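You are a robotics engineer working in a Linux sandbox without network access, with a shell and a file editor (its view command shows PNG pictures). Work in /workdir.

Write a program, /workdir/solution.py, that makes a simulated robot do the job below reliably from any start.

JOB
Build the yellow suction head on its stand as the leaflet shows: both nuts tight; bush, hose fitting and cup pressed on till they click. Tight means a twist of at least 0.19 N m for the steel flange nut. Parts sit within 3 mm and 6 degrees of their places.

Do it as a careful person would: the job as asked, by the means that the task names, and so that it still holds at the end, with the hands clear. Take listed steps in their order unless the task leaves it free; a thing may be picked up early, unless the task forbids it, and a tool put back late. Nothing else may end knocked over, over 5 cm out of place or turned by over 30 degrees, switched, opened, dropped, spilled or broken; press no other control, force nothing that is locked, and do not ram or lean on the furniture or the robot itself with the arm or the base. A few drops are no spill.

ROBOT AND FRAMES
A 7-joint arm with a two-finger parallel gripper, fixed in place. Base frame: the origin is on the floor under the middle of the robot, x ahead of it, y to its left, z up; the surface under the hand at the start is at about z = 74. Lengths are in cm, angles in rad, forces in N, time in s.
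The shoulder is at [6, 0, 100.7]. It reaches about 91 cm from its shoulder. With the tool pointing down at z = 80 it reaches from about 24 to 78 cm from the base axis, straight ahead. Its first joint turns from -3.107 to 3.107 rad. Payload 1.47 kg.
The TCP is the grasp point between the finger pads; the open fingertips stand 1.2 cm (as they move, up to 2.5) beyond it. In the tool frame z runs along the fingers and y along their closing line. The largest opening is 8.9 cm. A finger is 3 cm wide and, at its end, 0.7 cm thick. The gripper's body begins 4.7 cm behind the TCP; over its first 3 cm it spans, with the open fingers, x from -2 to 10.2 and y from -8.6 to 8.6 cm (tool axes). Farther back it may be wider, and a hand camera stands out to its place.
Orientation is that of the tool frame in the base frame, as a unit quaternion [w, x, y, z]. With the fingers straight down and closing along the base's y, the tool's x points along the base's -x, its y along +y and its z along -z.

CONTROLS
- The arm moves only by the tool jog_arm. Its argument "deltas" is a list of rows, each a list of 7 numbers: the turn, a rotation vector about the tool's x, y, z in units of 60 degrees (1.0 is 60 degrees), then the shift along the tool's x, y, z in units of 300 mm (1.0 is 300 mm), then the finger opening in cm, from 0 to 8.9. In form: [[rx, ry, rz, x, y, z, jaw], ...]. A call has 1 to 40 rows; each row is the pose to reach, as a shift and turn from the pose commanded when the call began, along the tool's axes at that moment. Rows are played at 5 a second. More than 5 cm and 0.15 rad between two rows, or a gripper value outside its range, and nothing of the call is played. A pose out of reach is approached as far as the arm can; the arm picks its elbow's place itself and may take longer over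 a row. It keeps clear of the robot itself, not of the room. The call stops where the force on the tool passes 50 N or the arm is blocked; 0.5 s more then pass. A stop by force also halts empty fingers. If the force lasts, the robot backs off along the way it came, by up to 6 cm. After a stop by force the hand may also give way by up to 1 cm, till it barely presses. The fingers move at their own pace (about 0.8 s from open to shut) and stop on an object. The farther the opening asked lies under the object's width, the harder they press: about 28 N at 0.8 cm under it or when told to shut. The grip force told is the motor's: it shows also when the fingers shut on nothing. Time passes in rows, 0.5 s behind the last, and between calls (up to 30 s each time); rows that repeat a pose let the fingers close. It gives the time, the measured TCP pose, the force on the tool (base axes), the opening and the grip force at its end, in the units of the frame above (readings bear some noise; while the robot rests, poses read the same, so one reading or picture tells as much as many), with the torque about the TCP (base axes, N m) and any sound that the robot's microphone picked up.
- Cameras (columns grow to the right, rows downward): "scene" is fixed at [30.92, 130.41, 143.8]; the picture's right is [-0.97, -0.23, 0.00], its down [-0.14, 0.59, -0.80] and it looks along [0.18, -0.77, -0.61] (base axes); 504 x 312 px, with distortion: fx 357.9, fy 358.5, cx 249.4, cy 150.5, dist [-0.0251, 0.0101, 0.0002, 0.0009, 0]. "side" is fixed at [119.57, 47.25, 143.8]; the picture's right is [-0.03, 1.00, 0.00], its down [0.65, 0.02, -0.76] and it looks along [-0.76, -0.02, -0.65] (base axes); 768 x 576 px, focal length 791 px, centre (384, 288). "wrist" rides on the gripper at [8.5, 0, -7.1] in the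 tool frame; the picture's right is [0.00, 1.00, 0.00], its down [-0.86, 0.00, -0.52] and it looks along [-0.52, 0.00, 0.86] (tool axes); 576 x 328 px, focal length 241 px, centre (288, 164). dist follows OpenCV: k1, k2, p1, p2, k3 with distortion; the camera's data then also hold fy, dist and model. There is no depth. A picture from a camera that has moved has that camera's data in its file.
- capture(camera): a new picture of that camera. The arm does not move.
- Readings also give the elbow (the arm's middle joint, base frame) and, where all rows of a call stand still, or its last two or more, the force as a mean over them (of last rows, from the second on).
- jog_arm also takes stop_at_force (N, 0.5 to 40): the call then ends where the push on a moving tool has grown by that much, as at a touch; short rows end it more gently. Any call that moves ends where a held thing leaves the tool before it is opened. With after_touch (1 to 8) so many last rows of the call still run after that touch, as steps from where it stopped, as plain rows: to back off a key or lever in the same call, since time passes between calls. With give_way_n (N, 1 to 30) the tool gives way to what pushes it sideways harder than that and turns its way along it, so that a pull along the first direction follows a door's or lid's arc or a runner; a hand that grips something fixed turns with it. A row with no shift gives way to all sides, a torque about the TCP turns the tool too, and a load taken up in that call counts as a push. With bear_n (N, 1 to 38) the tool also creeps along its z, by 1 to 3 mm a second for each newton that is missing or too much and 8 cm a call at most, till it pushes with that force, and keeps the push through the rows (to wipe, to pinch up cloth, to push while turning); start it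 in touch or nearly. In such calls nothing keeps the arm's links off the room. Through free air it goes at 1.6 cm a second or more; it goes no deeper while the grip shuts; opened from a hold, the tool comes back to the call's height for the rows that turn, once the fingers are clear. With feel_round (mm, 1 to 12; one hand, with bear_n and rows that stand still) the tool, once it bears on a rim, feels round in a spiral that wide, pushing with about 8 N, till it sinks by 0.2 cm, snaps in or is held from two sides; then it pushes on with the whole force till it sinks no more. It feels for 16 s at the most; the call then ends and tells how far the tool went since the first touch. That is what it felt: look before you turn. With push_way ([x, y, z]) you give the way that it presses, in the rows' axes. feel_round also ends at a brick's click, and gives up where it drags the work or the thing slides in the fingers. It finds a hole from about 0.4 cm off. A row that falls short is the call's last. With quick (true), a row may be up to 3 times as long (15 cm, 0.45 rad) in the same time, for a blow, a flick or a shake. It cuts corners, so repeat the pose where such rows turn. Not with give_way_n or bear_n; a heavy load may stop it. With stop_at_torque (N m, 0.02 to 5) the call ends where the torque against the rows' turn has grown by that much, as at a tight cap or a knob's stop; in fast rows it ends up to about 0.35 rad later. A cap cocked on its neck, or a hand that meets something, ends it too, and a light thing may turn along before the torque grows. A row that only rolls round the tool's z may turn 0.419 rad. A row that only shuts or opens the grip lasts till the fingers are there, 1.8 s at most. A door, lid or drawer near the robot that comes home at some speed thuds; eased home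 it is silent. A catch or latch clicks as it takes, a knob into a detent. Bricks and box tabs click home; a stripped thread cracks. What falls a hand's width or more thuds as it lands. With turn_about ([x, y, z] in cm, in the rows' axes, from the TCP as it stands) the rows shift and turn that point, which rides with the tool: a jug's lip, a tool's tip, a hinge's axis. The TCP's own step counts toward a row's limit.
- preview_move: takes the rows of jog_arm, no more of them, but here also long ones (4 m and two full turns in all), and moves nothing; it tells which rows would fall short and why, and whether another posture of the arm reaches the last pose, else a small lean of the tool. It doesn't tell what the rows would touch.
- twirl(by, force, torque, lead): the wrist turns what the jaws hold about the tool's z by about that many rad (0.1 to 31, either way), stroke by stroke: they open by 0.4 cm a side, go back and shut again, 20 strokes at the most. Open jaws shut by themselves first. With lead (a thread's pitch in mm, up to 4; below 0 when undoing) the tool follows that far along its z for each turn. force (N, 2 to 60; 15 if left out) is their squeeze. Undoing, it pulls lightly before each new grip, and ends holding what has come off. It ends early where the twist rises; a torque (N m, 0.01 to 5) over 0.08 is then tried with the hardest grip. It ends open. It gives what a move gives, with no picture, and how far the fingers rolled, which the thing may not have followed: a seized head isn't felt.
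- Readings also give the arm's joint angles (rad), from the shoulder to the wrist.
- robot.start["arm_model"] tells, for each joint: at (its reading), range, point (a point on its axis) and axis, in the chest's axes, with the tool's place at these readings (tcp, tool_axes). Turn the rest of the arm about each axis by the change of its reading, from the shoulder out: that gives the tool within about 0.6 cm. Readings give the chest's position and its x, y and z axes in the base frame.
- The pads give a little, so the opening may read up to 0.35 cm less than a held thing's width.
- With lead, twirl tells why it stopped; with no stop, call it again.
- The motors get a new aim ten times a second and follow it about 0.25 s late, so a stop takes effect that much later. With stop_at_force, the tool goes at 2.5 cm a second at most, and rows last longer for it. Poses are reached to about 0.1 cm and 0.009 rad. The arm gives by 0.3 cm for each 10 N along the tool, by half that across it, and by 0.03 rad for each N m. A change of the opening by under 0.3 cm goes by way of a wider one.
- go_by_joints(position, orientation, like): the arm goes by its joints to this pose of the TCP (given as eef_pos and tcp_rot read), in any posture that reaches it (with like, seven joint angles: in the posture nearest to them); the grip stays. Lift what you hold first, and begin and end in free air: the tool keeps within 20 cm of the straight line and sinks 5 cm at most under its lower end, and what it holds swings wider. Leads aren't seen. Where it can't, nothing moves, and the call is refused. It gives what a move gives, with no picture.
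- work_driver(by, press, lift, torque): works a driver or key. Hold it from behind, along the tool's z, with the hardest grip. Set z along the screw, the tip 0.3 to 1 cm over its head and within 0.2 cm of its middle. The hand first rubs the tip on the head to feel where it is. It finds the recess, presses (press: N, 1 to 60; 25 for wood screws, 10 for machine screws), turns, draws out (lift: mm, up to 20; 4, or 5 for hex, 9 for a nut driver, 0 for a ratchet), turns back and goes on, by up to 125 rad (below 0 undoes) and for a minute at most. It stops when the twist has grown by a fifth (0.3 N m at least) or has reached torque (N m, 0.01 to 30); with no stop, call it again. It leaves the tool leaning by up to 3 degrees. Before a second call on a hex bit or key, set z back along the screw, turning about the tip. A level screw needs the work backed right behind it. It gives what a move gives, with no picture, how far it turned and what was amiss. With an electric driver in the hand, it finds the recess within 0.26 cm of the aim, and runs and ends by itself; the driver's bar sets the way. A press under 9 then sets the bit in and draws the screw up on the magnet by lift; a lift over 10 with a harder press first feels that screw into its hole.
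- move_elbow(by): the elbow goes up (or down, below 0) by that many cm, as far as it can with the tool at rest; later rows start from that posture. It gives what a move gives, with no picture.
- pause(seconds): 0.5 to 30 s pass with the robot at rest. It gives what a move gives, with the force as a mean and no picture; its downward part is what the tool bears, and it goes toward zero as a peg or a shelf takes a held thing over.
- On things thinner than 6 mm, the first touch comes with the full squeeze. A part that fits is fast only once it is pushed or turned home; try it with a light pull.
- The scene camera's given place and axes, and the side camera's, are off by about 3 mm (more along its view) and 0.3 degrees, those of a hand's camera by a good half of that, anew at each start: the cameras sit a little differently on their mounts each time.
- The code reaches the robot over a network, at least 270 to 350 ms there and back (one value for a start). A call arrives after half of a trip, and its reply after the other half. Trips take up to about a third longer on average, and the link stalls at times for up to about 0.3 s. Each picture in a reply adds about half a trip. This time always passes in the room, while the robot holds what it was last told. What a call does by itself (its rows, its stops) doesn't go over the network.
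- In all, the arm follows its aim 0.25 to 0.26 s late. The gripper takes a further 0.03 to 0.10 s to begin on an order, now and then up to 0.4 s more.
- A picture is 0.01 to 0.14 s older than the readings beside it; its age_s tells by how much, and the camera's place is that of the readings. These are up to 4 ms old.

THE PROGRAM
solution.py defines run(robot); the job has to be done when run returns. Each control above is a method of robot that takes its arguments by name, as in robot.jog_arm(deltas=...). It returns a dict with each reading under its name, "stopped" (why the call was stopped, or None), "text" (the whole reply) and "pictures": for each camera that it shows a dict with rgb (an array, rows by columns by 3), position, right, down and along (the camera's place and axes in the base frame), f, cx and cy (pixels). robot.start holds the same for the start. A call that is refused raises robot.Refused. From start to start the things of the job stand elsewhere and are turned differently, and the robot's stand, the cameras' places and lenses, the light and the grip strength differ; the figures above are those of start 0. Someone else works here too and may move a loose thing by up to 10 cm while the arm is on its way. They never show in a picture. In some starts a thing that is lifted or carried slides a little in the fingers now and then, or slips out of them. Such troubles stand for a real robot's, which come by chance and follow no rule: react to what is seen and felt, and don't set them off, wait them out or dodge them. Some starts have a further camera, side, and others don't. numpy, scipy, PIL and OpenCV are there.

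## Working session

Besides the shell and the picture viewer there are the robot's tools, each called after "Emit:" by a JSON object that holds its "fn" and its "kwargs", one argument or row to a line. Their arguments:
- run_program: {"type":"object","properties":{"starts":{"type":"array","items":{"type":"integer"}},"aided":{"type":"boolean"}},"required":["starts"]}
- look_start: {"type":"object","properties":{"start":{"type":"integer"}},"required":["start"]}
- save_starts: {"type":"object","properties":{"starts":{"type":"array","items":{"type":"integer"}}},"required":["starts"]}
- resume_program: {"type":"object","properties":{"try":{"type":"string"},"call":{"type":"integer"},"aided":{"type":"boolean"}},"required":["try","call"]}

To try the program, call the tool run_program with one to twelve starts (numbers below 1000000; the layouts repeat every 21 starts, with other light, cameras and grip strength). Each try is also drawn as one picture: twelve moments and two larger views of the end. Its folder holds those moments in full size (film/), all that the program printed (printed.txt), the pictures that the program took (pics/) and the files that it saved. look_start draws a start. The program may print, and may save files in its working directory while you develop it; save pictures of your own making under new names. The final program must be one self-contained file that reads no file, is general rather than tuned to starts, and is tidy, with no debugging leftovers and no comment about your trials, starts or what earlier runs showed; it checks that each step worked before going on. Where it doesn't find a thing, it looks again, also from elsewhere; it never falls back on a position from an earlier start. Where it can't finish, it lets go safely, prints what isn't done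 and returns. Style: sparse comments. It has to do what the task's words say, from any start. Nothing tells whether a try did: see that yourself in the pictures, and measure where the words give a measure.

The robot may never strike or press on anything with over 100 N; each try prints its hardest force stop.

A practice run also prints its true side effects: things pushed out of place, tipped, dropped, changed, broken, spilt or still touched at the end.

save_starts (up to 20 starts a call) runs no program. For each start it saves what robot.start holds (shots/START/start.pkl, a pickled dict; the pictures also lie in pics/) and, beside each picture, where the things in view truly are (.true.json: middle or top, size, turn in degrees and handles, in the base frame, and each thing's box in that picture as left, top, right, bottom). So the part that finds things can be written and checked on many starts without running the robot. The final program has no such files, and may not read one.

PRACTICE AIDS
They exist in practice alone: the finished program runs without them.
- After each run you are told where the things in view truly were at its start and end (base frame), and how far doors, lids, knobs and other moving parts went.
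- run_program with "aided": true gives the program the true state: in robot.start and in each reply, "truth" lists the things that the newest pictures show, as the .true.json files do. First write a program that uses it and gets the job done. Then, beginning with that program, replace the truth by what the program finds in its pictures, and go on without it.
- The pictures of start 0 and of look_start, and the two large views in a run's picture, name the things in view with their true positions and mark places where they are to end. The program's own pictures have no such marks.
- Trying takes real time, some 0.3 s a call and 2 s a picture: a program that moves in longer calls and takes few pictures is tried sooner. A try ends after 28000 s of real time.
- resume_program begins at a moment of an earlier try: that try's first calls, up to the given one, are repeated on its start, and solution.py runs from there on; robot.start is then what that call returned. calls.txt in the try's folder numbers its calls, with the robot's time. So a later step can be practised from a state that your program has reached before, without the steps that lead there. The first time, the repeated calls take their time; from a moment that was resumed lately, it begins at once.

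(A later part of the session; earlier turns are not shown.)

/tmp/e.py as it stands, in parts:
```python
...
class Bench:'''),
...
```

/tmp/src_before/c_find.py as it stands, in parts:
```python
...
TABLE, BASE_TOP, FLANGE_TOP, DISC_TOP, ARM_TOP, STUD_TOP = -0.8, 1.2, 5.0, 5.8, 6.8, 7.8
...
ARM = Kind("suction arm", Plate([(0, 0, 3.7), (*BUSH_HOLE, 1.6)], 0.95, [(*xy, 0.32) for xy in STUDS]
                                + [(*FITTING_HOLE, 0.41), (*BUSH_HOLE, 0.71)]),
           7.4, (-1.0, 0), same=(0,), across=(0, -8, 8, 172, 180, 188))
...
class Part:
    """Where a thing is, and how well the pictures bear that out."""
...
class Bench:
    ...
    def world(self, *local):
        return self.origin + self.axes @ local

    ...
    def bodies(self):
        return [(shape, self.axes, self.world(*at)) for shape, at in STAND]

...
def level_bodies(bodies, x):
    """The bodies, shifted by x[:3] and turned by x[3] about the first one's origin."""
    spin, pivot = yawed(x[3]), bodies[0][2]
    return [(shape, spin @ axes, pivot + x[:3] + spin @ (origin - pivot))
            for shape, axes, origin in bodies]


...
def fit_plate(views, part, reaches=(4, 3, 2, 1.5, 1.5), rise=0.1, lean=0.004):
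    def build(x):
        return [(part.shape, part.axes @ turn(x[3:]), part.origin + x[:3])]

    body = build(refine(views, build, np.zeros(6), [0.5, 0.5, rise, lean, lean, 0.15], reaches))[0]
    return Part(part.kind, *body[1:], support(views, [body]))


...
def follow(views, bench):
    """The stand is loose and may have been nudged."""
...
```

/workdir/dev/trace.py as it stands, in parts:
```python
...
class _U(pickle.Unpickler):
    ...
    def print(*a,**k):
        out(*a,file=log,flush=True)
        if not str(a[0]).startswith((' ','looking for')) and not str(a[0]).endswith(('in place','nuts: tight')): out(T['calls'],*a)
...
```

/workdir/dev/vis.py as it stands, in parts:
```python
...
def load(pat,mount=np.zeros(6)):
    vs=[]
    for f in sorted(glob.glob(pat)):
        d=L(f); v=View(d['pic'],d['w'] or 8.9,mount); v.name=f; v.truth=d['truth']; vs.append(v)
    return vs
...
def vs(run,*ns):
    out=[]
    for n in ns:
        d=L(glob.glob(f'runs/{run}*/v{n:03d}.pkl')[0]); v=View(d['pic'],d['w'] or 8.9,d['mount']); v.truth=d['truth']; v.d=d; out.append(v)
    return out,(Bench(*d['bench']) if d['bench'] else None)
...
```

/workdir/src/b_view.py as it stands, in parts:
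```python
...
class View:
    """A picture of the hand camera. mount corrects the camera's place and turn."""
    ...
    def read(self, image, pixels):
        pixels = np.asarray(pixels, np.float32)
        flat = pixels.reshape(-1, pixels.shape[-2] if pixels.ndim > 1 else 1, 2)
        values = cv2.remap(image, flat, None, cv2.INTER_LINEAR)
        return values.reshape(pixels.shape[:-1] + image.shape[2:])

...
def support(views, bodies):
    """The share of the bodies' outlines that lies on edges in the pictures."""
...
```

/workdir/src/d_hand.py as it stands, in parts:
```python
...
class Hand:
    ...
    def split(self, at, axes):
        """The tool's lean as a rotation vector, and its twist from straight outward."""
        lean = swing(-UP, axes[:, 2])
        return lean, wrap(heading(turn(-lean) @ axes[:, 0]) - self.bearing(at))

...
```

```bash
cd /workdir; cat > /tmp/s2.py <<'EOF'
import glob,re
for f in sorted(glob.glob('runs/0[2-6]*/log.txt')):
    L=open(f).read().split('\n'); idx=[i for i,l in enumerate(L) if 'fit_held' in l and '< cup' in l]
    if not idx or f.startswith('runs/030'): continue
    seg=[]
    for l in L[idx[-1]+1:]:
        if 'on_seat' in l: break
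        if 'jog_a' in l: seg.append(re.sub(' +',' ',l)[:150])
    if sum('snap' in l for l in seg)>1: print(f); print('\n'.join(seg))
EOF
python3 /tmp/s2.py; cat > /tmp/t2.py <<'EOF'
exec(open('dev/vis.py').read())
import re
def V_(n):
    p=json.load(open(f'runs/062_start419/pics/{n}_wrist.json')); p['rgb']=cv2.imread(f'runs/062_start419/pics/{n}_wrist.png')[...,::-1]; return View(p,4.0,np.zeros(6))
b=Bench(np.radians(-45),[32.15,57.85,74.75]); arm=Part(ARM,b.axes,b.world(0,0,ARM_TOP))
for ns in ((556,558,560),(588,590,592),(595,597,599)):
    v=[V_(n) for n in ns]
    for m in ([arm],[]):
        x=follow(v,b,m); print(ns,len(m),x,round(support(v,level_bodies(b.bodies()[:2][::-1]+[p.body for p in m],x)),2))
lo=[]
for f in sorted(glob.glob('runs/02[6789]_*/log.txt')):
    run=f.split('/')[1]; ns=[(int(re.search(r'on_seat v(\d+)',l)[1]),'arm < arm' in l) for l in open(f) if 'on_seat v' in l]
    for n,a in [x for x in ns if not x[1]][-1:]+ns[-1:]:
        views,b=vs(run,n-2,n-1,n)
        m=[fit_plate(views,Part(ARM,b.axes,b.world(0,0,ARM_TOP)),lean=.05)] if a else []
        lo.append((round(support(views,b.bodies()[:2]+[p.body for p in m]),2),a))
print('no arm',sorted(float(s) for s,a in lo if not a)[:8],'arm',sorted(float(s) for s,a in lo if a)[:8])
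EOF
python3 /tmp/t2.py
```

```text
runs/021_start11/log.txt
 [831] jog_a {'stop_at_force': 3} at[12.78 1.28 13.31] F[-0.5 -0.6 0.3] w2.41 heard: snap | row 7: touch 
 [832] jog_a {'bear_n': 6, 'feel_round': 4} at[12.78 1.31 12.68] F[-0.71 -1.04 2.95] w2.41 went: [-0.04, 0.0, -0.07] | heard: snap, pop | row 4: it sa
runs/027_start210/log.txt
 [452] jog_a {'stop_at_force': 3} at[11.36 -0.37 13.76] F[-0.5 0.3 -0.2] w2.42 heard: snap | row 8: touch 
 [453] jog_a {'bear_n': 6, 'feel_round': 4} at[11.44 -0.35 13.13] F[-0.18 -0.55 3.3 ] w2.42 went: [0.14, -0.03, -0.03] | heard: snap, pop | row 4: it 
runs/028_start225/log.txt
 [359] jog_a {'stop_at_force': 3} at[11.6 0.19 14.01] F[-0.3 -0.4 -0.3] w2.46 heard: snap | row 6: touch 
 [360] jog_a {'bear_n': 6, 'feel_round': 4} at[11.47 0.28 13.27] F[-0.77 0.01 3.64] w2.46 went: [0.04, 0.03, -0.05] | heard: snap | row 4: it sank and
(556, 558, 560) 1 [-0.121 -0.389  0.     0.003] 0.29
(556, 558, 560) 0 [-0.121 -0.389  0.     0.003] 0.32
(588, 590, 592) 1 [ 4.412 -0.578  0.     0.172] 0.1
(588, 590, 592) 0 [0.991 1.823 0.    0.172] 0.15
(595, 597, 599) 1 [-0.  0. -0.  0.] 0.04
(595, 597, 599) 0 [ 2.905  0.435 -0.     0.186] 0.13
no arm [0.25, 0.25, 0.26, 0.26, 0.27, 0.27, 0.27, 0.27] arm [0.27, 0.28, 0.29, 0.29, 0.31, 0.32, 0.32, 0.33]
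```

```bash
cd /workdir; cat mk.sh; wc -l src/*.py solution.py; cmp solution.py dev/final_062.py && echo same; cat src/f_job.py
```

```text
cd /workdir; if [ "$1" = final ]; then cat src/*.py > solution.py; else cat src/*.py dev/trace.py > solution.py; fi; python3 -m py_compile solution.py
   204 src/a_geom.py
   146 src/b_view.py
   501 src/c_find.py
   167 src/d_hand.py
   247 src/e_plan.py
   649 src/f_job.py
  1914 solution.py
  3828 total
same
class Step:
    """A part's seat in the stand's frame, and how far above it the part first touches."""

    def __init__(self, kind, xy, height, sink):
        self.kind, self.seat, self.sink = kind, np.array([*xy, height]), sink
        self.clicks = kind in (FITTING, BUSH, CUP)
        self.on_arm = xy in (FITTING_HOLE, BUSH_HOLE)


STEPS = [Step(DISC, (0, 0), DISC_TOP, 2.8), Step(ARM, (0, 0), ARM_TOP, 2.0),
         Step(NUT, STUDS[0], ARM_TOP + 0.7, 1.0), Step(NUT, STUDS[1], ARM_TOP + 0.7, 1.0),
         Step(FITTING, FITTING_HOLE, ARM_TOP + 0.55, 0.9),
         Step(BUSH, BUSH_HOLE, ARM_TOP + 0.1, 0.9),
         Step(STEM, BUSH_HOLE, ARM_TOP + 1.13, 2.1), Step(CUP, BUSH_HOLE, ARM_TOP + 3.62, 0.75)]
NUT_STEPS = [step for step in STEPS if step.kind is NUT]
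# x and y in the stand's frame, the side that the camera looks from, and its slant in degrees.
SURVEY = [(2, 0, 240, 26), (6, 0, 180, 31), (-5, 2, 90, 6), (-4, 13, 90, 3), (9, 14, 90, 3),
          (22, 13, 90, 3), (21, 2, 90, 6), (8, 0, 90, 6), (0, 0, 0, 21), (8, 0, -10, 41)]
UNDER_THE_ARM = [(7, 0, 222, 52), (7, 0, 318, 52), (9, 0, 0, 55), (7, 0, 50, 52), (7, 0, 125, 52)]
BOARD_HEIGHT, HIGH = 74.8, 31.0
NUT_PITCH, NUT_ROUND = 1.0, 18  # mm, rad
NUT_REACH = fingertip(NUT.width) - 0.22  # The TCP's height over a nut that is turned.
SNUG, TIGHT = 0.08, 0.22  # N m
TWISTS = (0.32, 0.32, 0.27, 0.25, 0.23, 0.23, 0.23)  # A weak grip slips before the first ones.
# Where a part doesn't go on, it is tried a little to the side (x, y) and turned.
TRIES = ((0, 0, 0), (0, 0, 0), (0.1, 0, 0.02), (-0.1, 0, -0.02), (0, 0.1, 0), (0, -0.1, 0))
LOOKING = 4.0
TOPPLING = np.radians(105)  # Let go at this tilt, a part comes to lie on its side.


class Job:
    def __init__(self, robot):
        self.robot, self.hand = robot, Hand(robot)
        self.mount = np.zeros(6)
        self.bench = self.hold = self.white = self.taken = None
        self.built = {}
        self.hints, self.missed_at, self.doubts = [], [], []

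    def look(self):
        reply = self.robot.capture(camera="wrist")
        self.hand.listen(reply)
        return View(reply["pictures"]["wrist"], self.hand.width, self.mount, self.white)

    def planner(self, *but):
        return Planner(self.hand, self.bench, but)

    def missing(self):
        return [step.kind for step in STEPS if step not in self.built]

    def check_grip(self):
        if self.hold and self.hand.width < self.hand.jaw + 0.4:
            kind, self.hold, self.hints = self.hold.kind, None, []
            raise Trouble(f"the {kind.name} has left the fingers")

    def untangle(self, at, axes):
        """High over everything, puts the arm in the posture that leads to this pose."""
        hand = self.hand
        hand.climb(BOARD_HEIGHT + HIGH)
        over = hand.within(np.r_[at[:2], BOARD_HEIGHT + HIGH], axes, 30, 60)
        like = hand.posture(over, axes)
        if hand.at[2] > BOARD_HEIGHT + HIGH - 4 and like is not None:
            hand.note(self.robot.go_by_joints(
                position=over.tolist(), like=like.tolist(),
                orientation=np.roll(Rotation.from_matrix(axes).as_quat(), 1).tolist()))
        else:
            hand.unwind()

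    def travel(self, at, axes, jaw=None):
        hand = self.hand
        for attempt in range(4):
            if attempt > 1:
                self.untangle(at, axes)
            opening = hand.width if jaw is None else jaw
            hand.play(self.planner().route(at, axes, opening, self.hold), jaw)
            self.check_grip()
            if "force" in hand.stopped or "blocked" in hand.stopped:
                break
            if np.linalg.norm(hand.at - at) < 0.8 and angle_between(hand.axes, axes) < 0.05:
                return
        raise Trouble(f"the arm didn't get there ({hand.stopped})")

    def lift(self, by=3.0):
        hand = self.hand
        way = unit(UP - hand.axes[2, 1] * hand.axes[:, 1])
        hand.move(hand.within(hand.at + by * way, hand.axes, far=64.5), step=0.5, stop_at_force=12)
        self.check_grip()

    def glance(self, bearing):
        """Looks down from high up for the stand."""
        hand = self.hand
        at = np.r_[(hand.shoulder + yawed(bearing) @ [43, 0, 0])[:2], BOARD_HEIGHT + HIGH]
        hand.move(np.r_[hand.at[:2], max(hand.at[2], at[2])], step=3)
        hand.unwind()
        hand.move(at, pointing(bearing, 0.44), step=3, jaw=OPEN)
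        if hand.stopped:
            self.untangle(at, pointing(bearing, 0.44))
        return find_stand(self.look(), BOARD_HEIGHT)

    def find_bench(self):
        first = self.hand.bearing(self.hand.at)
        for side in (0, 0.5, -0.5, 1.0, -1.0):
            rough = self.glance(first + side)
            self.bench = rough and self.glance(self.hand.bearing(rough.world(4.5, 0, 0)))
            if self.bench:
                views = self.survey()
                self.bench, mount = calibrate(views, self.bench, self.mount)
                if support(views, self.bench.bodies()) > 0.3:
                    self.mount, self.white = mount, np.median([v.white for v in views], axis=0)
                    return views
        self.bench = None
        raise Trouble("the stand wasn't found")

    def survey(self, shift=0):
        views = []
        for x, y, side, slant in SURVEY + (UNDER_THE_ARM if shift and len(self.built) > 1 else []):
            point = self.bench.world(x + shift / 8, y - abs(shift) / 6, 0)
            yaw = self.bench.yaw + np.radians(side + shift)
            pose = self.planner().view_pose(point, yaw, slant, (24, 28), OPEN)
            if pose:
                self.travel(*pose, OPEN)
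                views.append(self.look())
        if not views:
            raise Trouble("the camera can't be brought over the stand")
        return views

    def take_stock(self, views, first=False):
        bench, missing = self.bench, self.missing()
        bench.parts = list(self.built.values())
        plates = [find_plate(views, bench, kind) for kind in missing if kind.flat]
        bench.parts += [plate for plate in plates if plate]
        if first:
            self.bench, self.mount = calibrate(views, bench, self.mount)
        bench = self.bench
        small = [kind for kind in missing if not kind.flat]
        self.hints = [part for part in bench.parts if part not in self.built.values()]
        self.hints += [part for part in possible_parts(views, bench, dict.fromkeys(small))
                       if all(np.linalg.norm(part.origin - other.origin) >= 1.2
                              for other in self.built.values())]
        bench.parts += choose_parts(self.hints, small, bench.parts)

    def touch_base(self):
        """Ties the camera's heights to the arm's."""
        hand, spot = self.hand, self.bench.world(10.5, 0, BASE_TOP)
        if self.bench.near(spot, 4):
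            return
        at = spot + (fingertip(0) + 0.8) * UP
        self.travel(at + 1.5 * UP, self.planner().upright(at, 0), 0)
        hand.move(at - 1.3 * UP, step=0.15, stop_at_force=2)
        hand.bear(3)
        rise = spot[2] + fingertip(hand.width) - hand.at[2]
        self.lift()
        if abs(rise) < 0.5:
            hand.offset[2] += rise
            hand.at[2] += rise

    def views_of(self, point, ranges=(13.5, 16, 19, 23), count=3):
        """Pictures of a point from sides well apart."""
        hand, planner, options = self.hand, self.planner(), []
        for side in degrees_range(-135, 136, 22.5):
            for slant in (32, 15, 52):
                pose = planner.view_pose(point, hand.bearing(point) + side, slant, ranges, LOOKING)
                eye = pose and pose[0] + pose[1] @ LENS_AT
                if pose and self.bench.in_sight(eye, point, self.bench.near(point)):
                    options.append((side, pose, eye - point))
                    break
        chosen = []
        while options and len(chosen) < count:
            def worth(option):
                spread = min([between(unit(option[2]), unit(other[2])) for other in chosen] + [0.8])
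                return spread - 0.03 * np.linalg.norm(option[2]) - 0.04 * abs(abs(option[0]) - 0.8)
            chosen.append(options.pop(max(range(len(options)), key=lambda k: worth(options[k]))))
        twist = hand.split(hand.at, hand.axes)[1]
        chosen.sort(key=lambda option: option[0], reverse=twist > 0)
        views = []
        for _, pose, _ in chosen:
            self.travel(*pose, LOOKING)
            views.append(self.look())
        hand.raise_elbow()
        return views

    def forget(self, point, within=1.5):
        kept = self.built.values()
        self.hints = [hint for hint in self.hints if np.linalg.norm(hint.origin - point) > within]
        self.bench.parts = [part for part in self.bench.parts
                            if part in kept or part not in self.bench.near(point, within)]

    def remember(self, part):
        self.forget(part.origin)
        self.hints.insert(0, part)
        self.bench.parts.append(part)

    def inspect(self, hint):
        """Looks closely at what may be a part."""
        if hint.kind.flat:
            views = self.views_of(hint.origin, (17, 20, 24))
            found = [fit_again(views, hint)] if views else []
        else:
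            views = self.views_of(hint.origin)
            kinds = [kind for kind in dict.fromkeys(self.missing()) if not kind.flat]
            found = recognise(views, self.bench, hint.origin, kinds) if len(views) > 1 else []
        self.forget(hint.origin)
        if not found or found[0].merit < 0.3:
            return None, views
        part = self.bench.grounded(fit_again(views, found[0]))
        self.remember(part)
        return part, views

    def urgency(self, hint):
        """The likely places come first, and of those one where the part lies on the head."""
        likely = hint in self.bench.parts
        return likely, likely and self.bench.local(hint.origin)[2] > FLANGE_TOP

    def find(self, kind):
        for shift in (0, 20, -20, None):
            for _ in range(4):
                hints = [hint for hint in self.hints if hint.kind is kind]
                if hints:
                    part, views = self.inspect(max(hints, key=self.urgency))
                    if part and part.kind is kind:
                        return part, views
            if shift is not None:
                print(f"looking for the {kind.name}")
                self.take_stock(self.survey(shift))
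        raise Lost(f"the {kind.name} wasn't found")

    def look_again(self, part, views):
        """A last look from right over a part."""
        view = self.look()
        self.forget(part.origin)
        if self.bench.seeing([view], part.origin):
            if support([view], [part.body]) > 0.35 * support(views, [part.body]):
                views = views + [view]
            elif all(apart(part.origin, place) > 0.4 for place in self.missed_at):
                self.missed_at.append(part.origin)
                raise Trouble(f"the {part.kind.name} isn't where it was")
        return self.bench.grounded(fit_again(views, part))

    def close_on(self, part, plan, at, axes):
        hand, name = self.hand, part.kind.name
        hand.move(at, axes, step=0.3, stop_at_force=4)
        if hand.stopped and np.linalg.norm(hand.at - at) > 0.3:
            raise Trouble(f"the fingers met something beside the {name}")
        if not hand.stopped:
            hand.settle(at, axes, stop_at_force=4)
        hand.grip(plan.hold.width - 1.3, 5)
        if not ((-0.45 if plan.rough else -0.3) < hand.width - plan.hold.width < 0.3
                or abs(hand.width - part.kind.width) < 0.2):
            hand.grip(plan.open_at_start)
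            raise Trouble(f"the grip on the {name} failed")
        x, _, z = (part.origin - hand.at) @ hand.axes
        self.hold = Hold(part.kind, plan.hold.axes, [x, plan.hold.origin[1], z], hand.width)

    def take(self, part, views, plan):
        hand = self.hand
        at, axes = plan.hold.pose(*plan.start)
        way = unit(UP - axes[2, 1] * axes[:, 1])
        above = hand.within(at + plan.aside + 3 * way, axes, far=64.5)
        self.travel(above, axes, plan.open_at_start)
        seen = self.look_again(part, views)
        change = seen.axes @ part.axes.T if part.kind.flat else turn(swing(part.axis, seen.axis))
        at, axes = plan.hold.pose(change @ plan.start[0], seen.origin)
        try:
            if plan.aside.any():
                hand.move(at + plan.aside + 0.1 * UP, axes, step=0.3, stop_at_force=4)
            self.close_on(seen, plan, at, axes)
        finally:
            if plan.aside.any():
                hand.move(at + plan.aside + 0.3 * UP, step=0.3, stop_at_force=8)
            if not self.hold:
                self.remember(seen)
        self.taken = seen, at + plan.aside, axes, plan.open_at_start
        self.lift()
        if not part.kind.flat:
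            self.draw_in()

    def draw_in(self):
        """Keeps a part that can roll low till it is away from the table's edge."""
        hand, planner, poses = self.hand, self.planner(), []
        points = np.vstack([BODY_POINTS, finger_points(hand.width), self.hold.points()])
        for far in np.arange(0.5, TABLE_EDGE + 11 - self.bench.local(hand.at)[1], 0.5):
            pose = hand.at + far * self.bench.axes[:, 1], hand.axes
            if planner.effort(*pose) == np.inf or planner.gaps(points, *pose).min() < 1.4:
                break
            poses.append(pose)
        hand.play(poses, stop_at_force=6)
        self.check_grip()

    def follow_slide(self):
        hand = self.hand
        thought = self.hold.part(hand.at, hand.axes)
        seen = fit_held(self.look(), thought, hand.axes)
        slid = not seen.kind.flat and np.linalg.norm(seen.origin - thought.origin) > 0.15
        if slid or between(seen.axis, thought.axis) > 0.07:
            needed = 0.22
        else:
            needed = 0.4 if seen.kind.flat or seen.kind is CUP else np.inf
        if seen.merit > needed:
            self.hold.axes = hand.axes.T @ seen.axes
            self.hold.origin = (seen.origin - hand.at) @ hand.axes

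    def hover(self, axes, origin):
        """Brings the held part to this pose from above, and tells whether it got there."""
        self.travel(*self.hold.pose(axes, origin + 1.3 * UP))
        self.follow_slide()
        at, tool = self.hold.pose(axes, origin)
        for above in (0.6, 0.3, 0.1):
            self.hand.move(at + above * UP, tool, step=0.3, stop_at_force=4)
        self.hand.settle(at, tool, stop_at_force=4)
        self.check_grip()
        return apart(self.hand.at, at) < 0.4

    def let_go(self, opening):
        self.hand.grip(opening, 4)
< truncated lines 325-334 >
...6, floor, 1.0).reshape(-1, 3)
            around = grid[:, None] + ring(room - 1.2, -0.2, 2)[0]
            good = (distance_to(solids[solids[:, 6] > floor + 0.1], grid + 0.1 * UP) > room)
            good &= (distance_to(SURFACES, around) < 0).all(1)
            spots += [self.bench.world(*spot) for spot in grid[good]]

        def brink(spot):
            return max(0, TABLE_EDGE + 8 - self.bench.local(spot)[1])

        chosen = []
        for radius in (52, 52, 52, 62, 62):
            spots = [spot for spot in spots if all(apart(spot, other) > 6 for other in chosen)]
            chosen += sorted(spots, key=lambda spot: abs(apart(spot, self.hand.shoulder) - radius)
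                             + 3 * brink(spot))[:1]
        frames = [tilted(yaw, tilt) @ yawed(spin) for yaw in degrees_range(0, 360, 30)
                  for spin in ((0, np.pi) if np.sin(tilt) > 0.1 else (0,))]
        drop = kind.shape.thickness if kind.flat else kind.shape.drop(frames[0][:, 2])

        def clear(frame, spot):
            underside = kind.shape.skin @ frame.T + spot + (drop + 0.7) * UP
            return distance_to(solids, self.bench.local(underside)).min() > 0.6

        return [(frame, spot + (drop + air) * UP, 4 * air + 0.3 * brink(spot))
                for spot in chosen for frame in frames if clear(frame, spot)
                for air in ((0, 0.3, 0.6, 1.0) if tilt > 1.2 else (0,))]

    def set_down(self, axes, origin, opening):
        self.hover(axes, origin + 0.8 * UP)
        self.hand.move(self.hand.at - 1.4 * UP, step=0.1, stop_at_force=2)
        kind = self.hold.kind
        self.let_go(opening)
        self.remember(Part(kind, axes, origin, 1.0))

    def seat_of(self, step):
        if not step.on_arm:
            return self.bench.world(*step.seat)
        arm = self.built[STEPS[1]]
        hole = arm.origin + arm.axes[:, 0] * step.seat[0]
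        return np.r_[hole[:2], self.bench.origin[2] + step.seat[2]]

    def halfway(self, planner, part):
        """A plan that leaves a part nearer upright, or at least where there is more room."""
        kind = part.kind
        tilts = [tilt for tilt in (*kind.rests, TOPPLING) if 0.3 < part.tilt - tilt < 2.0]
        places = [(axes, origin, extra + 2 * tilt) for tilt in tilts
                  for axes, origin, extra in self.free_places(kind, tilt)]
        same = self.free_places(kind, at_rest(part).tilt)
        return (planner.transfer(part, places, 18.0) or planner.transfer(part, same, 18.0)
                or not kind.flat and planner.rescue(part, places if part.tilt > 2.5 else same))

    def fetch(self, step, part, views):
        """Takes the step's part so that it can go on its seat, turning it over first if need be."""
        kind = step.kind
        end = self.seat_of(step) + (0.55 if kind is NUT else 0) * UP
        seats = [(self.bench.axes @ yawed(spin), end, 0) for spin in kind.same]
        for _ in range(4):
            if not part:
                part, views = self.find(kind)
            planner = self.planner(part)
            plan = planner.transfer(part, seats)
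            if not plan and kind.flat:
                plan = planner.brush_leaflet().transfer(part, seats)
            if plan:
                self.take(part, views, plan)
                return plan
            plan = self.halfway(planner, part)
            if not plan:
                break
            self.take(part, views, plan)
            self.set_down(*plan.end, plan.open_at_end)
            part = None
        raise Trouble(f"no way to take the {kind.name}")

    def put_on(self, step, plan):
        hand, seat = self.hand, self.seat_of(step)
        entered = step.sink - 0.2 if step.kind is NUT else min(0.6 * step.sink, 0.8)

        def rise():
            self.check_grip()
            return self.hold.part(hand.at, hand.axes).origin[2] - seat[2]

        def lower(force):
            hand.move(hand.at - (rise() + 0.4) * UP, step=0.1, stop_at_force=force)

        for x, y, twist in TRIES:
            if not self.hover(yawed(twist) @ plan.end[0], seat + (x, y, step.sink + 0.25)):
                raise Trouble(f"the {step.kind.name} has to be gripped anew")
            lower(3)
            first_touch = rise()
            if entered < rise() < step.sink - 0.4:
                lower(6)
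            if rise() > entered:
                hand.bear(6, 4, feel_round=4)
                if entered < rise() < step.sink - 0.4:
                    lower(6)
            # A stem that sits askew in the fingers jams halfway; let go, it slides home.
            if rise() < entered or step.kind is STEM and rise() < first_touch - 0.7:
                break
            self.lift(1.5 + step.sink - rise())
        else:
            raise Trouble(f"the {step.kind.name} didn't go on")
        if step.kind is not NUT and rise() > 0.15:
            lower(5)
        self.let_go(plan.open_at_end)

    def fit_on_seat(self, views, step):
        """The best fit of a part on or over its seat. Till the nuts hold it, the arm droops."""
        fit = fit_plate if step.kind.flat else fit_part
        guesses = [Part(step.kind, self.bench.axes @ turn([0, droop, spin]),
                        self.seat_of(step) + (rise + 3.4 * droop) * UP)
                   for rise in np.arange(0, step.sink + 0.2, 0.35) for spin in step.kind.shape.spins
                   for droop in ((0, 0.05, 0.1, 0.15) if step.kind is ARM else (0,))]
        best = likeliest(fit(views, guess, lean=0.05) for guess in guesses)
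        if best.merit < 0.33 and not step.kind.flat:
            crooked = [Part(step.kind, tilted(yaw, 0.25), guess.origin + 0.2 * yawed(yaw)[:, 0])
                       for guess in guesses for yaw in range(6)]
            best = likeliest([best] + [fit(views, guess) for guess in crooked])
        return best

    def follow_stand(self, views):
        bench = self.bench
        x = follow(views, bench, [part for part in self.built.values() if part.kind is ARM])
        self.bench = bench.shifted(x)
        for step, part in self.built.items():
            bench.parts.remove(part)
            self.built[step] = (self.fit_on_seat(views, step) if step.kind is ARM else Part(
                part.kind, yawed(x[3]) @ part.axes, self.bench.world(*bench.local(part.origin))))
        self.bench.parts = bench.parts + list(self.built.values())

    def on_seat(self, step):
        """The step's part if it shows on or over its seat, and the pictures."""
        ghost = Part(step.kind, self.bench.axes, self.seat_of(step) + 0.5 * step.sink * UP)
        self.bench.parts.append(ghost)
        try:
            views = self.views_of(ghost.origin, (15, 18, 22)) or self.survey()
        finally:
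            self.bench.parts.remove(ghost)
        self.follow_stand(views)
        part = self.fit_on_seat(views, step)
        seat = self.seat_of(step)
        there = (part.merit > (0.4 if step.kind.flat else 0.25) and part.origin[2] > seat[2] - 0.25
                 and apart(part.origin, seat) < 0.4 + part.tilt)
        return (part if there else None), views

    def seated(self, step, part):
        droop = np.clip(-part.axes[2, 0], 0, 0.2) if step.kind is ARM else 0
        return (np.linalg.norm(part.origin - 3.4 * droop * UP - self.seat_of(step)) < 0.25
                and part.tilt < 0.09 + droop)

    def straddle(self, nut):
        """Brings the open fingers down on either side of a nut."""
        hand, at = self.hand, nut.origin + NUT_REACH * UP
        axes = self.planner().upright(at, LOOKING)
        self.travel(at + 2.5 * UP, axes, LOOKING)
        hand.move(at, axes, step=0.3, stop_at_force=4)
        if hand.stopped and hand.at[2] > at[2] + 0.3:
            raise Trouble("the fingers met something beside the nut")
        return at, axes

    def spin_down(self, step, nut):
        """Runs a nut down till it is snug; the fingers are centred anew for each round."""
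        hand, lowest = self.hand, self.seat_of(step)[2] + NUT_REACH
        at, _ = self.straddle(nut)
        wrist = hand.joints[6]
        for _ in range(5):
            hand.settle(at, pointing(heading(hand.axes[:, 0])), stop_at_force=4)
            hand.grip(NUT.width - 1.3, 5)
            hand.note(self.robot.twirl(by=NUT_ROUND, force=20, torque=SNUG, lead=NUT_PITCH))
            if hand.stopped:
                break
            at[2] = max(at[2] - NUT_PITCH / 10 * NUT_ROUND / (2 * np.pi), lowest)
        snug = "twist" in hand.stopped
        self.let_go(LOOKING)
        hand.roll_to(wrist)
        return snug

    def resists(self, twist, angle):
        """Gives the nut one slow stroke, and tells whether it stood up to this twist."""
        hand = self.hand
        hand.grip(NUT.width - 1.3, 5)
        hand.play([(hand.at, hand.axes @ yawed(roll)) for roll in np.arange(0.035, angle, 0.035)],
                  stop_at_torque=twist + max(-hand.twist, 0))
        resisted = "torque" in hand.stopped and hand.width > NUT.width - 0.3
        hand.grip(LOOKING, 4)
        return resisted

    def tighten(self, nut):
        """A nut counts as tight if it resists again after a rest, so it hasn't crept back."""
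        hand, tight = self.hand, False
        at, axes = self.straddle(nut)
        for twist in TWISTS:
            hand.move(at, axes, stop_at_force=4)
            hand.settle(at, axes, stop_at_force=4)
            if self.resists(twist, 0.85):
                hand.note(self.robot.pause(seconds=8))
                tight = self.resists(TIGHT, 0.43)
            if tight:
                break
        self.lift()
        return tight

    def tighten_nuts(self):
        """Goes to and fro between the nuts, since drawing one down can ease the other."""
        held = 0
        for step in NUT_STEPS[::-1] * 4:
            try:
                tight = self.tighten(self.built[step])
                if not tight:
                    self.spin_down(step, self.built[step])
                nut, _ = self.on_seat(step)
                held = held + 1 if tight and nut and self.seated(step, nut) else 0
            except (Trouble, self.robot.Refused) as trouble:
                print(trouble)
                held = 0
                self.lift()
            if held == 3:
                print("both nuts: tight")
                return
        self.doubts.append("not done: a nut didn't bear the full twist")

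    def press(self, part, done):
        """Pushes on a part's top with the shut fingertips, harder till done() holds."""
        hand = self.hand
        top = 0 if part.kind.flat else part.shape.high
        at = part.origin + (top + fingertip(0) + 0.7) * UP
        axes = self.planner().upright(at, 0)
        self.travel(at + 1.5 * UP, axes, 0)
        hand.settle(at, axes, 0.1, step=0.3, stop_at_force=3)
        hand.move(at - 3 * UP, axes, step=0.1, stop_at_force=4)
        for force in (7, 12, 18):
            if not done():
                hand.bear(force)
        self.lift()

    def put_back(self, part, at, axes, opening):
        self.travel(self.hand.within(at + 4 * UP, axes), axes)
        self.hand.move(at, axes, step=0.15, stop_at_force=3)
        self.let_go(opening)
        self.remember(part)

    def recover(self):
        """Lifts clear and sets down whatever is still held."""
        self.lift()
        if self.hold:
            kind, planner, hands = self.hold.kind, self.planner(), openings(self.hold.width)
            for tilt in kind.rests:
                options = planner.options(self.hold, self.free_places(kind, tilt))
                _, place, opening = planner.best(self.hold, options, hands, np.inf)
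                if place:
                    return self.set_down(*place, opening)
            self.put_back(*self.taken)

    def unclicked(self, step):
        """How many of the parts up to this one have yet to click, going by the sounds."""
        return sum(each.clicks for each in {*self.built, step}) - self.hand.clicks + self.hand.pops

    def press_home(self, step, part):
        """Presses a part, and any other that has popped out meanwhile."""
        if self.seated(step, part) or step.clicks:
            self.press(part, lambda: self.unclicked(step) <= 0)
        else:
            self.press(part, lambda: False)
        for other in self.built.values():
            if other.kind is FITTING and self.unclicked(step) > 0:
                self.press(other, lambda: self.unclicked(step) <= 0)

    def build(self, step):
        part, views, pops, snug, searches = None, [], self.hand.pops, step.kind is not NUT, 0
        for attempt in range(8):
            try:
                if attempt:
                    self.recover()
                    part, views = self.on_seat(step)
                if not part or (attempt % 3 == 2 and step.kind is not NUT):
                    self.put_on(step, self.fetch(step, part, views))
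                    part, views = self.on_seat(step)
                if not part:
                    raise Trouble(f"the {step.kind.name} isn't on its seat")
                if step.kind is NUT:
                    snug = self.spin_down(step, part)
                    part, views = self.on_seat(step)
                elif (self.unclicked(step) > 0 or self.hand.pops > pops
                      or not self.seated(step, part)):
                    self.press_home(step, part)
                    part, views = self.on_seat(step)
                if not (part and snug and self.seated(step, part)):
                    raise Trouble(f"the {step.kind.name} isn't home")
                if self.unclicked(step) > 0:
                    if attempt < 3:
                        raise Trouble("a click is missing")
                    self.doubts.append(f"no click was heard at the {step.kind.name}")
                self.hand.clicks += self.unclicked(step)
                self.built[step] = part
                self.bench.parts.append(part)
                print(f"{step.kind.name}: in place")
                return
            except (Trouble, self.robot.Refused) as trouble:
                print(trouble)
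                searches += isinstance(trouble, Lost)
                if searches > 1:
                    break
        raise Trouble(f"gave up on the {step.kind.name}")

    def clear_away(self):
        if self.bench:
            self.recover()
            axes = pointing(self.hand.bearing(self.bench.origin))
            self.travel(self.bench.world(6, -3, 25), axes, OPEN)


def run(robot):
    job = Job(robot)
    try:
        job.take_stock(job.find_bench(), first=True)
        job.touch_base()
        for step in STEPS:
            job.build(step)
            if step is NUT_STEPS[-1]:
                job.tighten_nuts()
    except Exception as trouble:
        print(f"{trouble}; not done: {', '.join(kind.name for kind in job.missing())}")
    for doubt in job.doubts:
        print(doubt)
    try:
        job.clear_away()
    except (Trouble, robot.Refused) as trouble:
        print(trouble)
```

```bash
cd /workdir; cat dev/ed.py; cat /tmp/t2.py
```

```text
def sub(f,*pairs):
    s=open('/workdir/'+f).read()
    for a,b in pairs:
        assert a in s,(f,a)
        s=s.replace(a,b)
    open('/workdir/'+f,'w').write(s)
def cut(f,a,b,new):
    s=open('/workdir/'+f).read(); i=s.index(a); j=s.index(b,i+1) if b else len(s)
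    open('/workdir/'+f,'w').write(s[:i]+new+s[j:])
exec(open('dev/vis.py').read())
import re
def V_(n):
    p=json.load(open(f'runs/062_start419/pics/{n}_wrist.json')); p['rgb']=cv2.imread(f'runs/062_start419/pics/{n}_wrist.png')[...,::-1]; return View(p,4.0,np.zeros(6))
b=Bench(np.radians(-45),[32.15,57.85,74.75]); arm=Part(ARM,b.axes,b.world(0,0,ARM_TOP))
for ns in ((556,558,560),(588,590,592),(595,597,599)):
    v=[V_(n) for n in ns]
    for m in ([arm],[]):
        x=follow(v,b,m); print(ns,len(m),x,round(support(v,level_bodies(b.bodies()[:2][::-1]+[p.body for p in m],x)),2))
lo=[]
for f in sorted(glob.glob('runs/02[6789]_*/log.txt')):
    run=f.split('/')[1]; ns=[(int(re.search(r'on_seat v(\d+)',l)[1]),'arm < arm' in l) for l in open(f) if 'on_seat v' in l]
    for n,a in [x for x in ns if not x[1]][-1:]+ns[-1:]:
        views,b=vs(run,n-2,n-1,n)
        m=[fit_plate(views,Part(ARM,b.axes,b.world(0,0,ARM_TOP)),lean=.05)] if a else []
        lo.append((round(support(views,b.bodies()[:2]+[p.body for p in m]),2),a))
print('no arm',sorted(float(s) for s,a in lo if not a)[:8],'arm',sorted(float(s) for s,a in lo if a)[:8])
056: 302 replay drifted (layout 8 replays are useless). Seen there: nut rigid to plain strokes, but a bear_n=15 stroke advanced it 35deg and it stayed. 302's 2deg advance may just be a late snug stop (rolled 2.5 vs 1.5).
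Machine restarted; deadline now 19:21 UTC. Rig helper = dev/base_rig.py
057: final build unaided 412,413 OK (copy dev/final_057.py)
058: plain stroke peak .30 at rest (on flats, within 4deg). bear = fingertips press arm -> nut advances more (not needed). Added rest+recheck stroke
060: recheck rejects soft nut 7/7 (strokes on a soft nut walk the stand 1.6cm/21 strokes). NEXT: trace 407,302 aided; then mk.sh final + unaided 414,416+
061: aided trace 407,302 OK. final build (dev/final_062.py) unaided 414,416-426 = try 062
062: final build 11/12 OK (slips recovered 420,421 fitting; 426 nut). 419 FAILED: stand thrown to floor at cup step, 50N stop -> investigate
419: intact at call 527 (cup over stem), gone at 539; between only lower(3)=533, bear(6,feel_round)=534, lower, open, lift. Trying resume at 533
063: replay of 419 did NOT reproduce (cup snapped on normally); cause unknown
```

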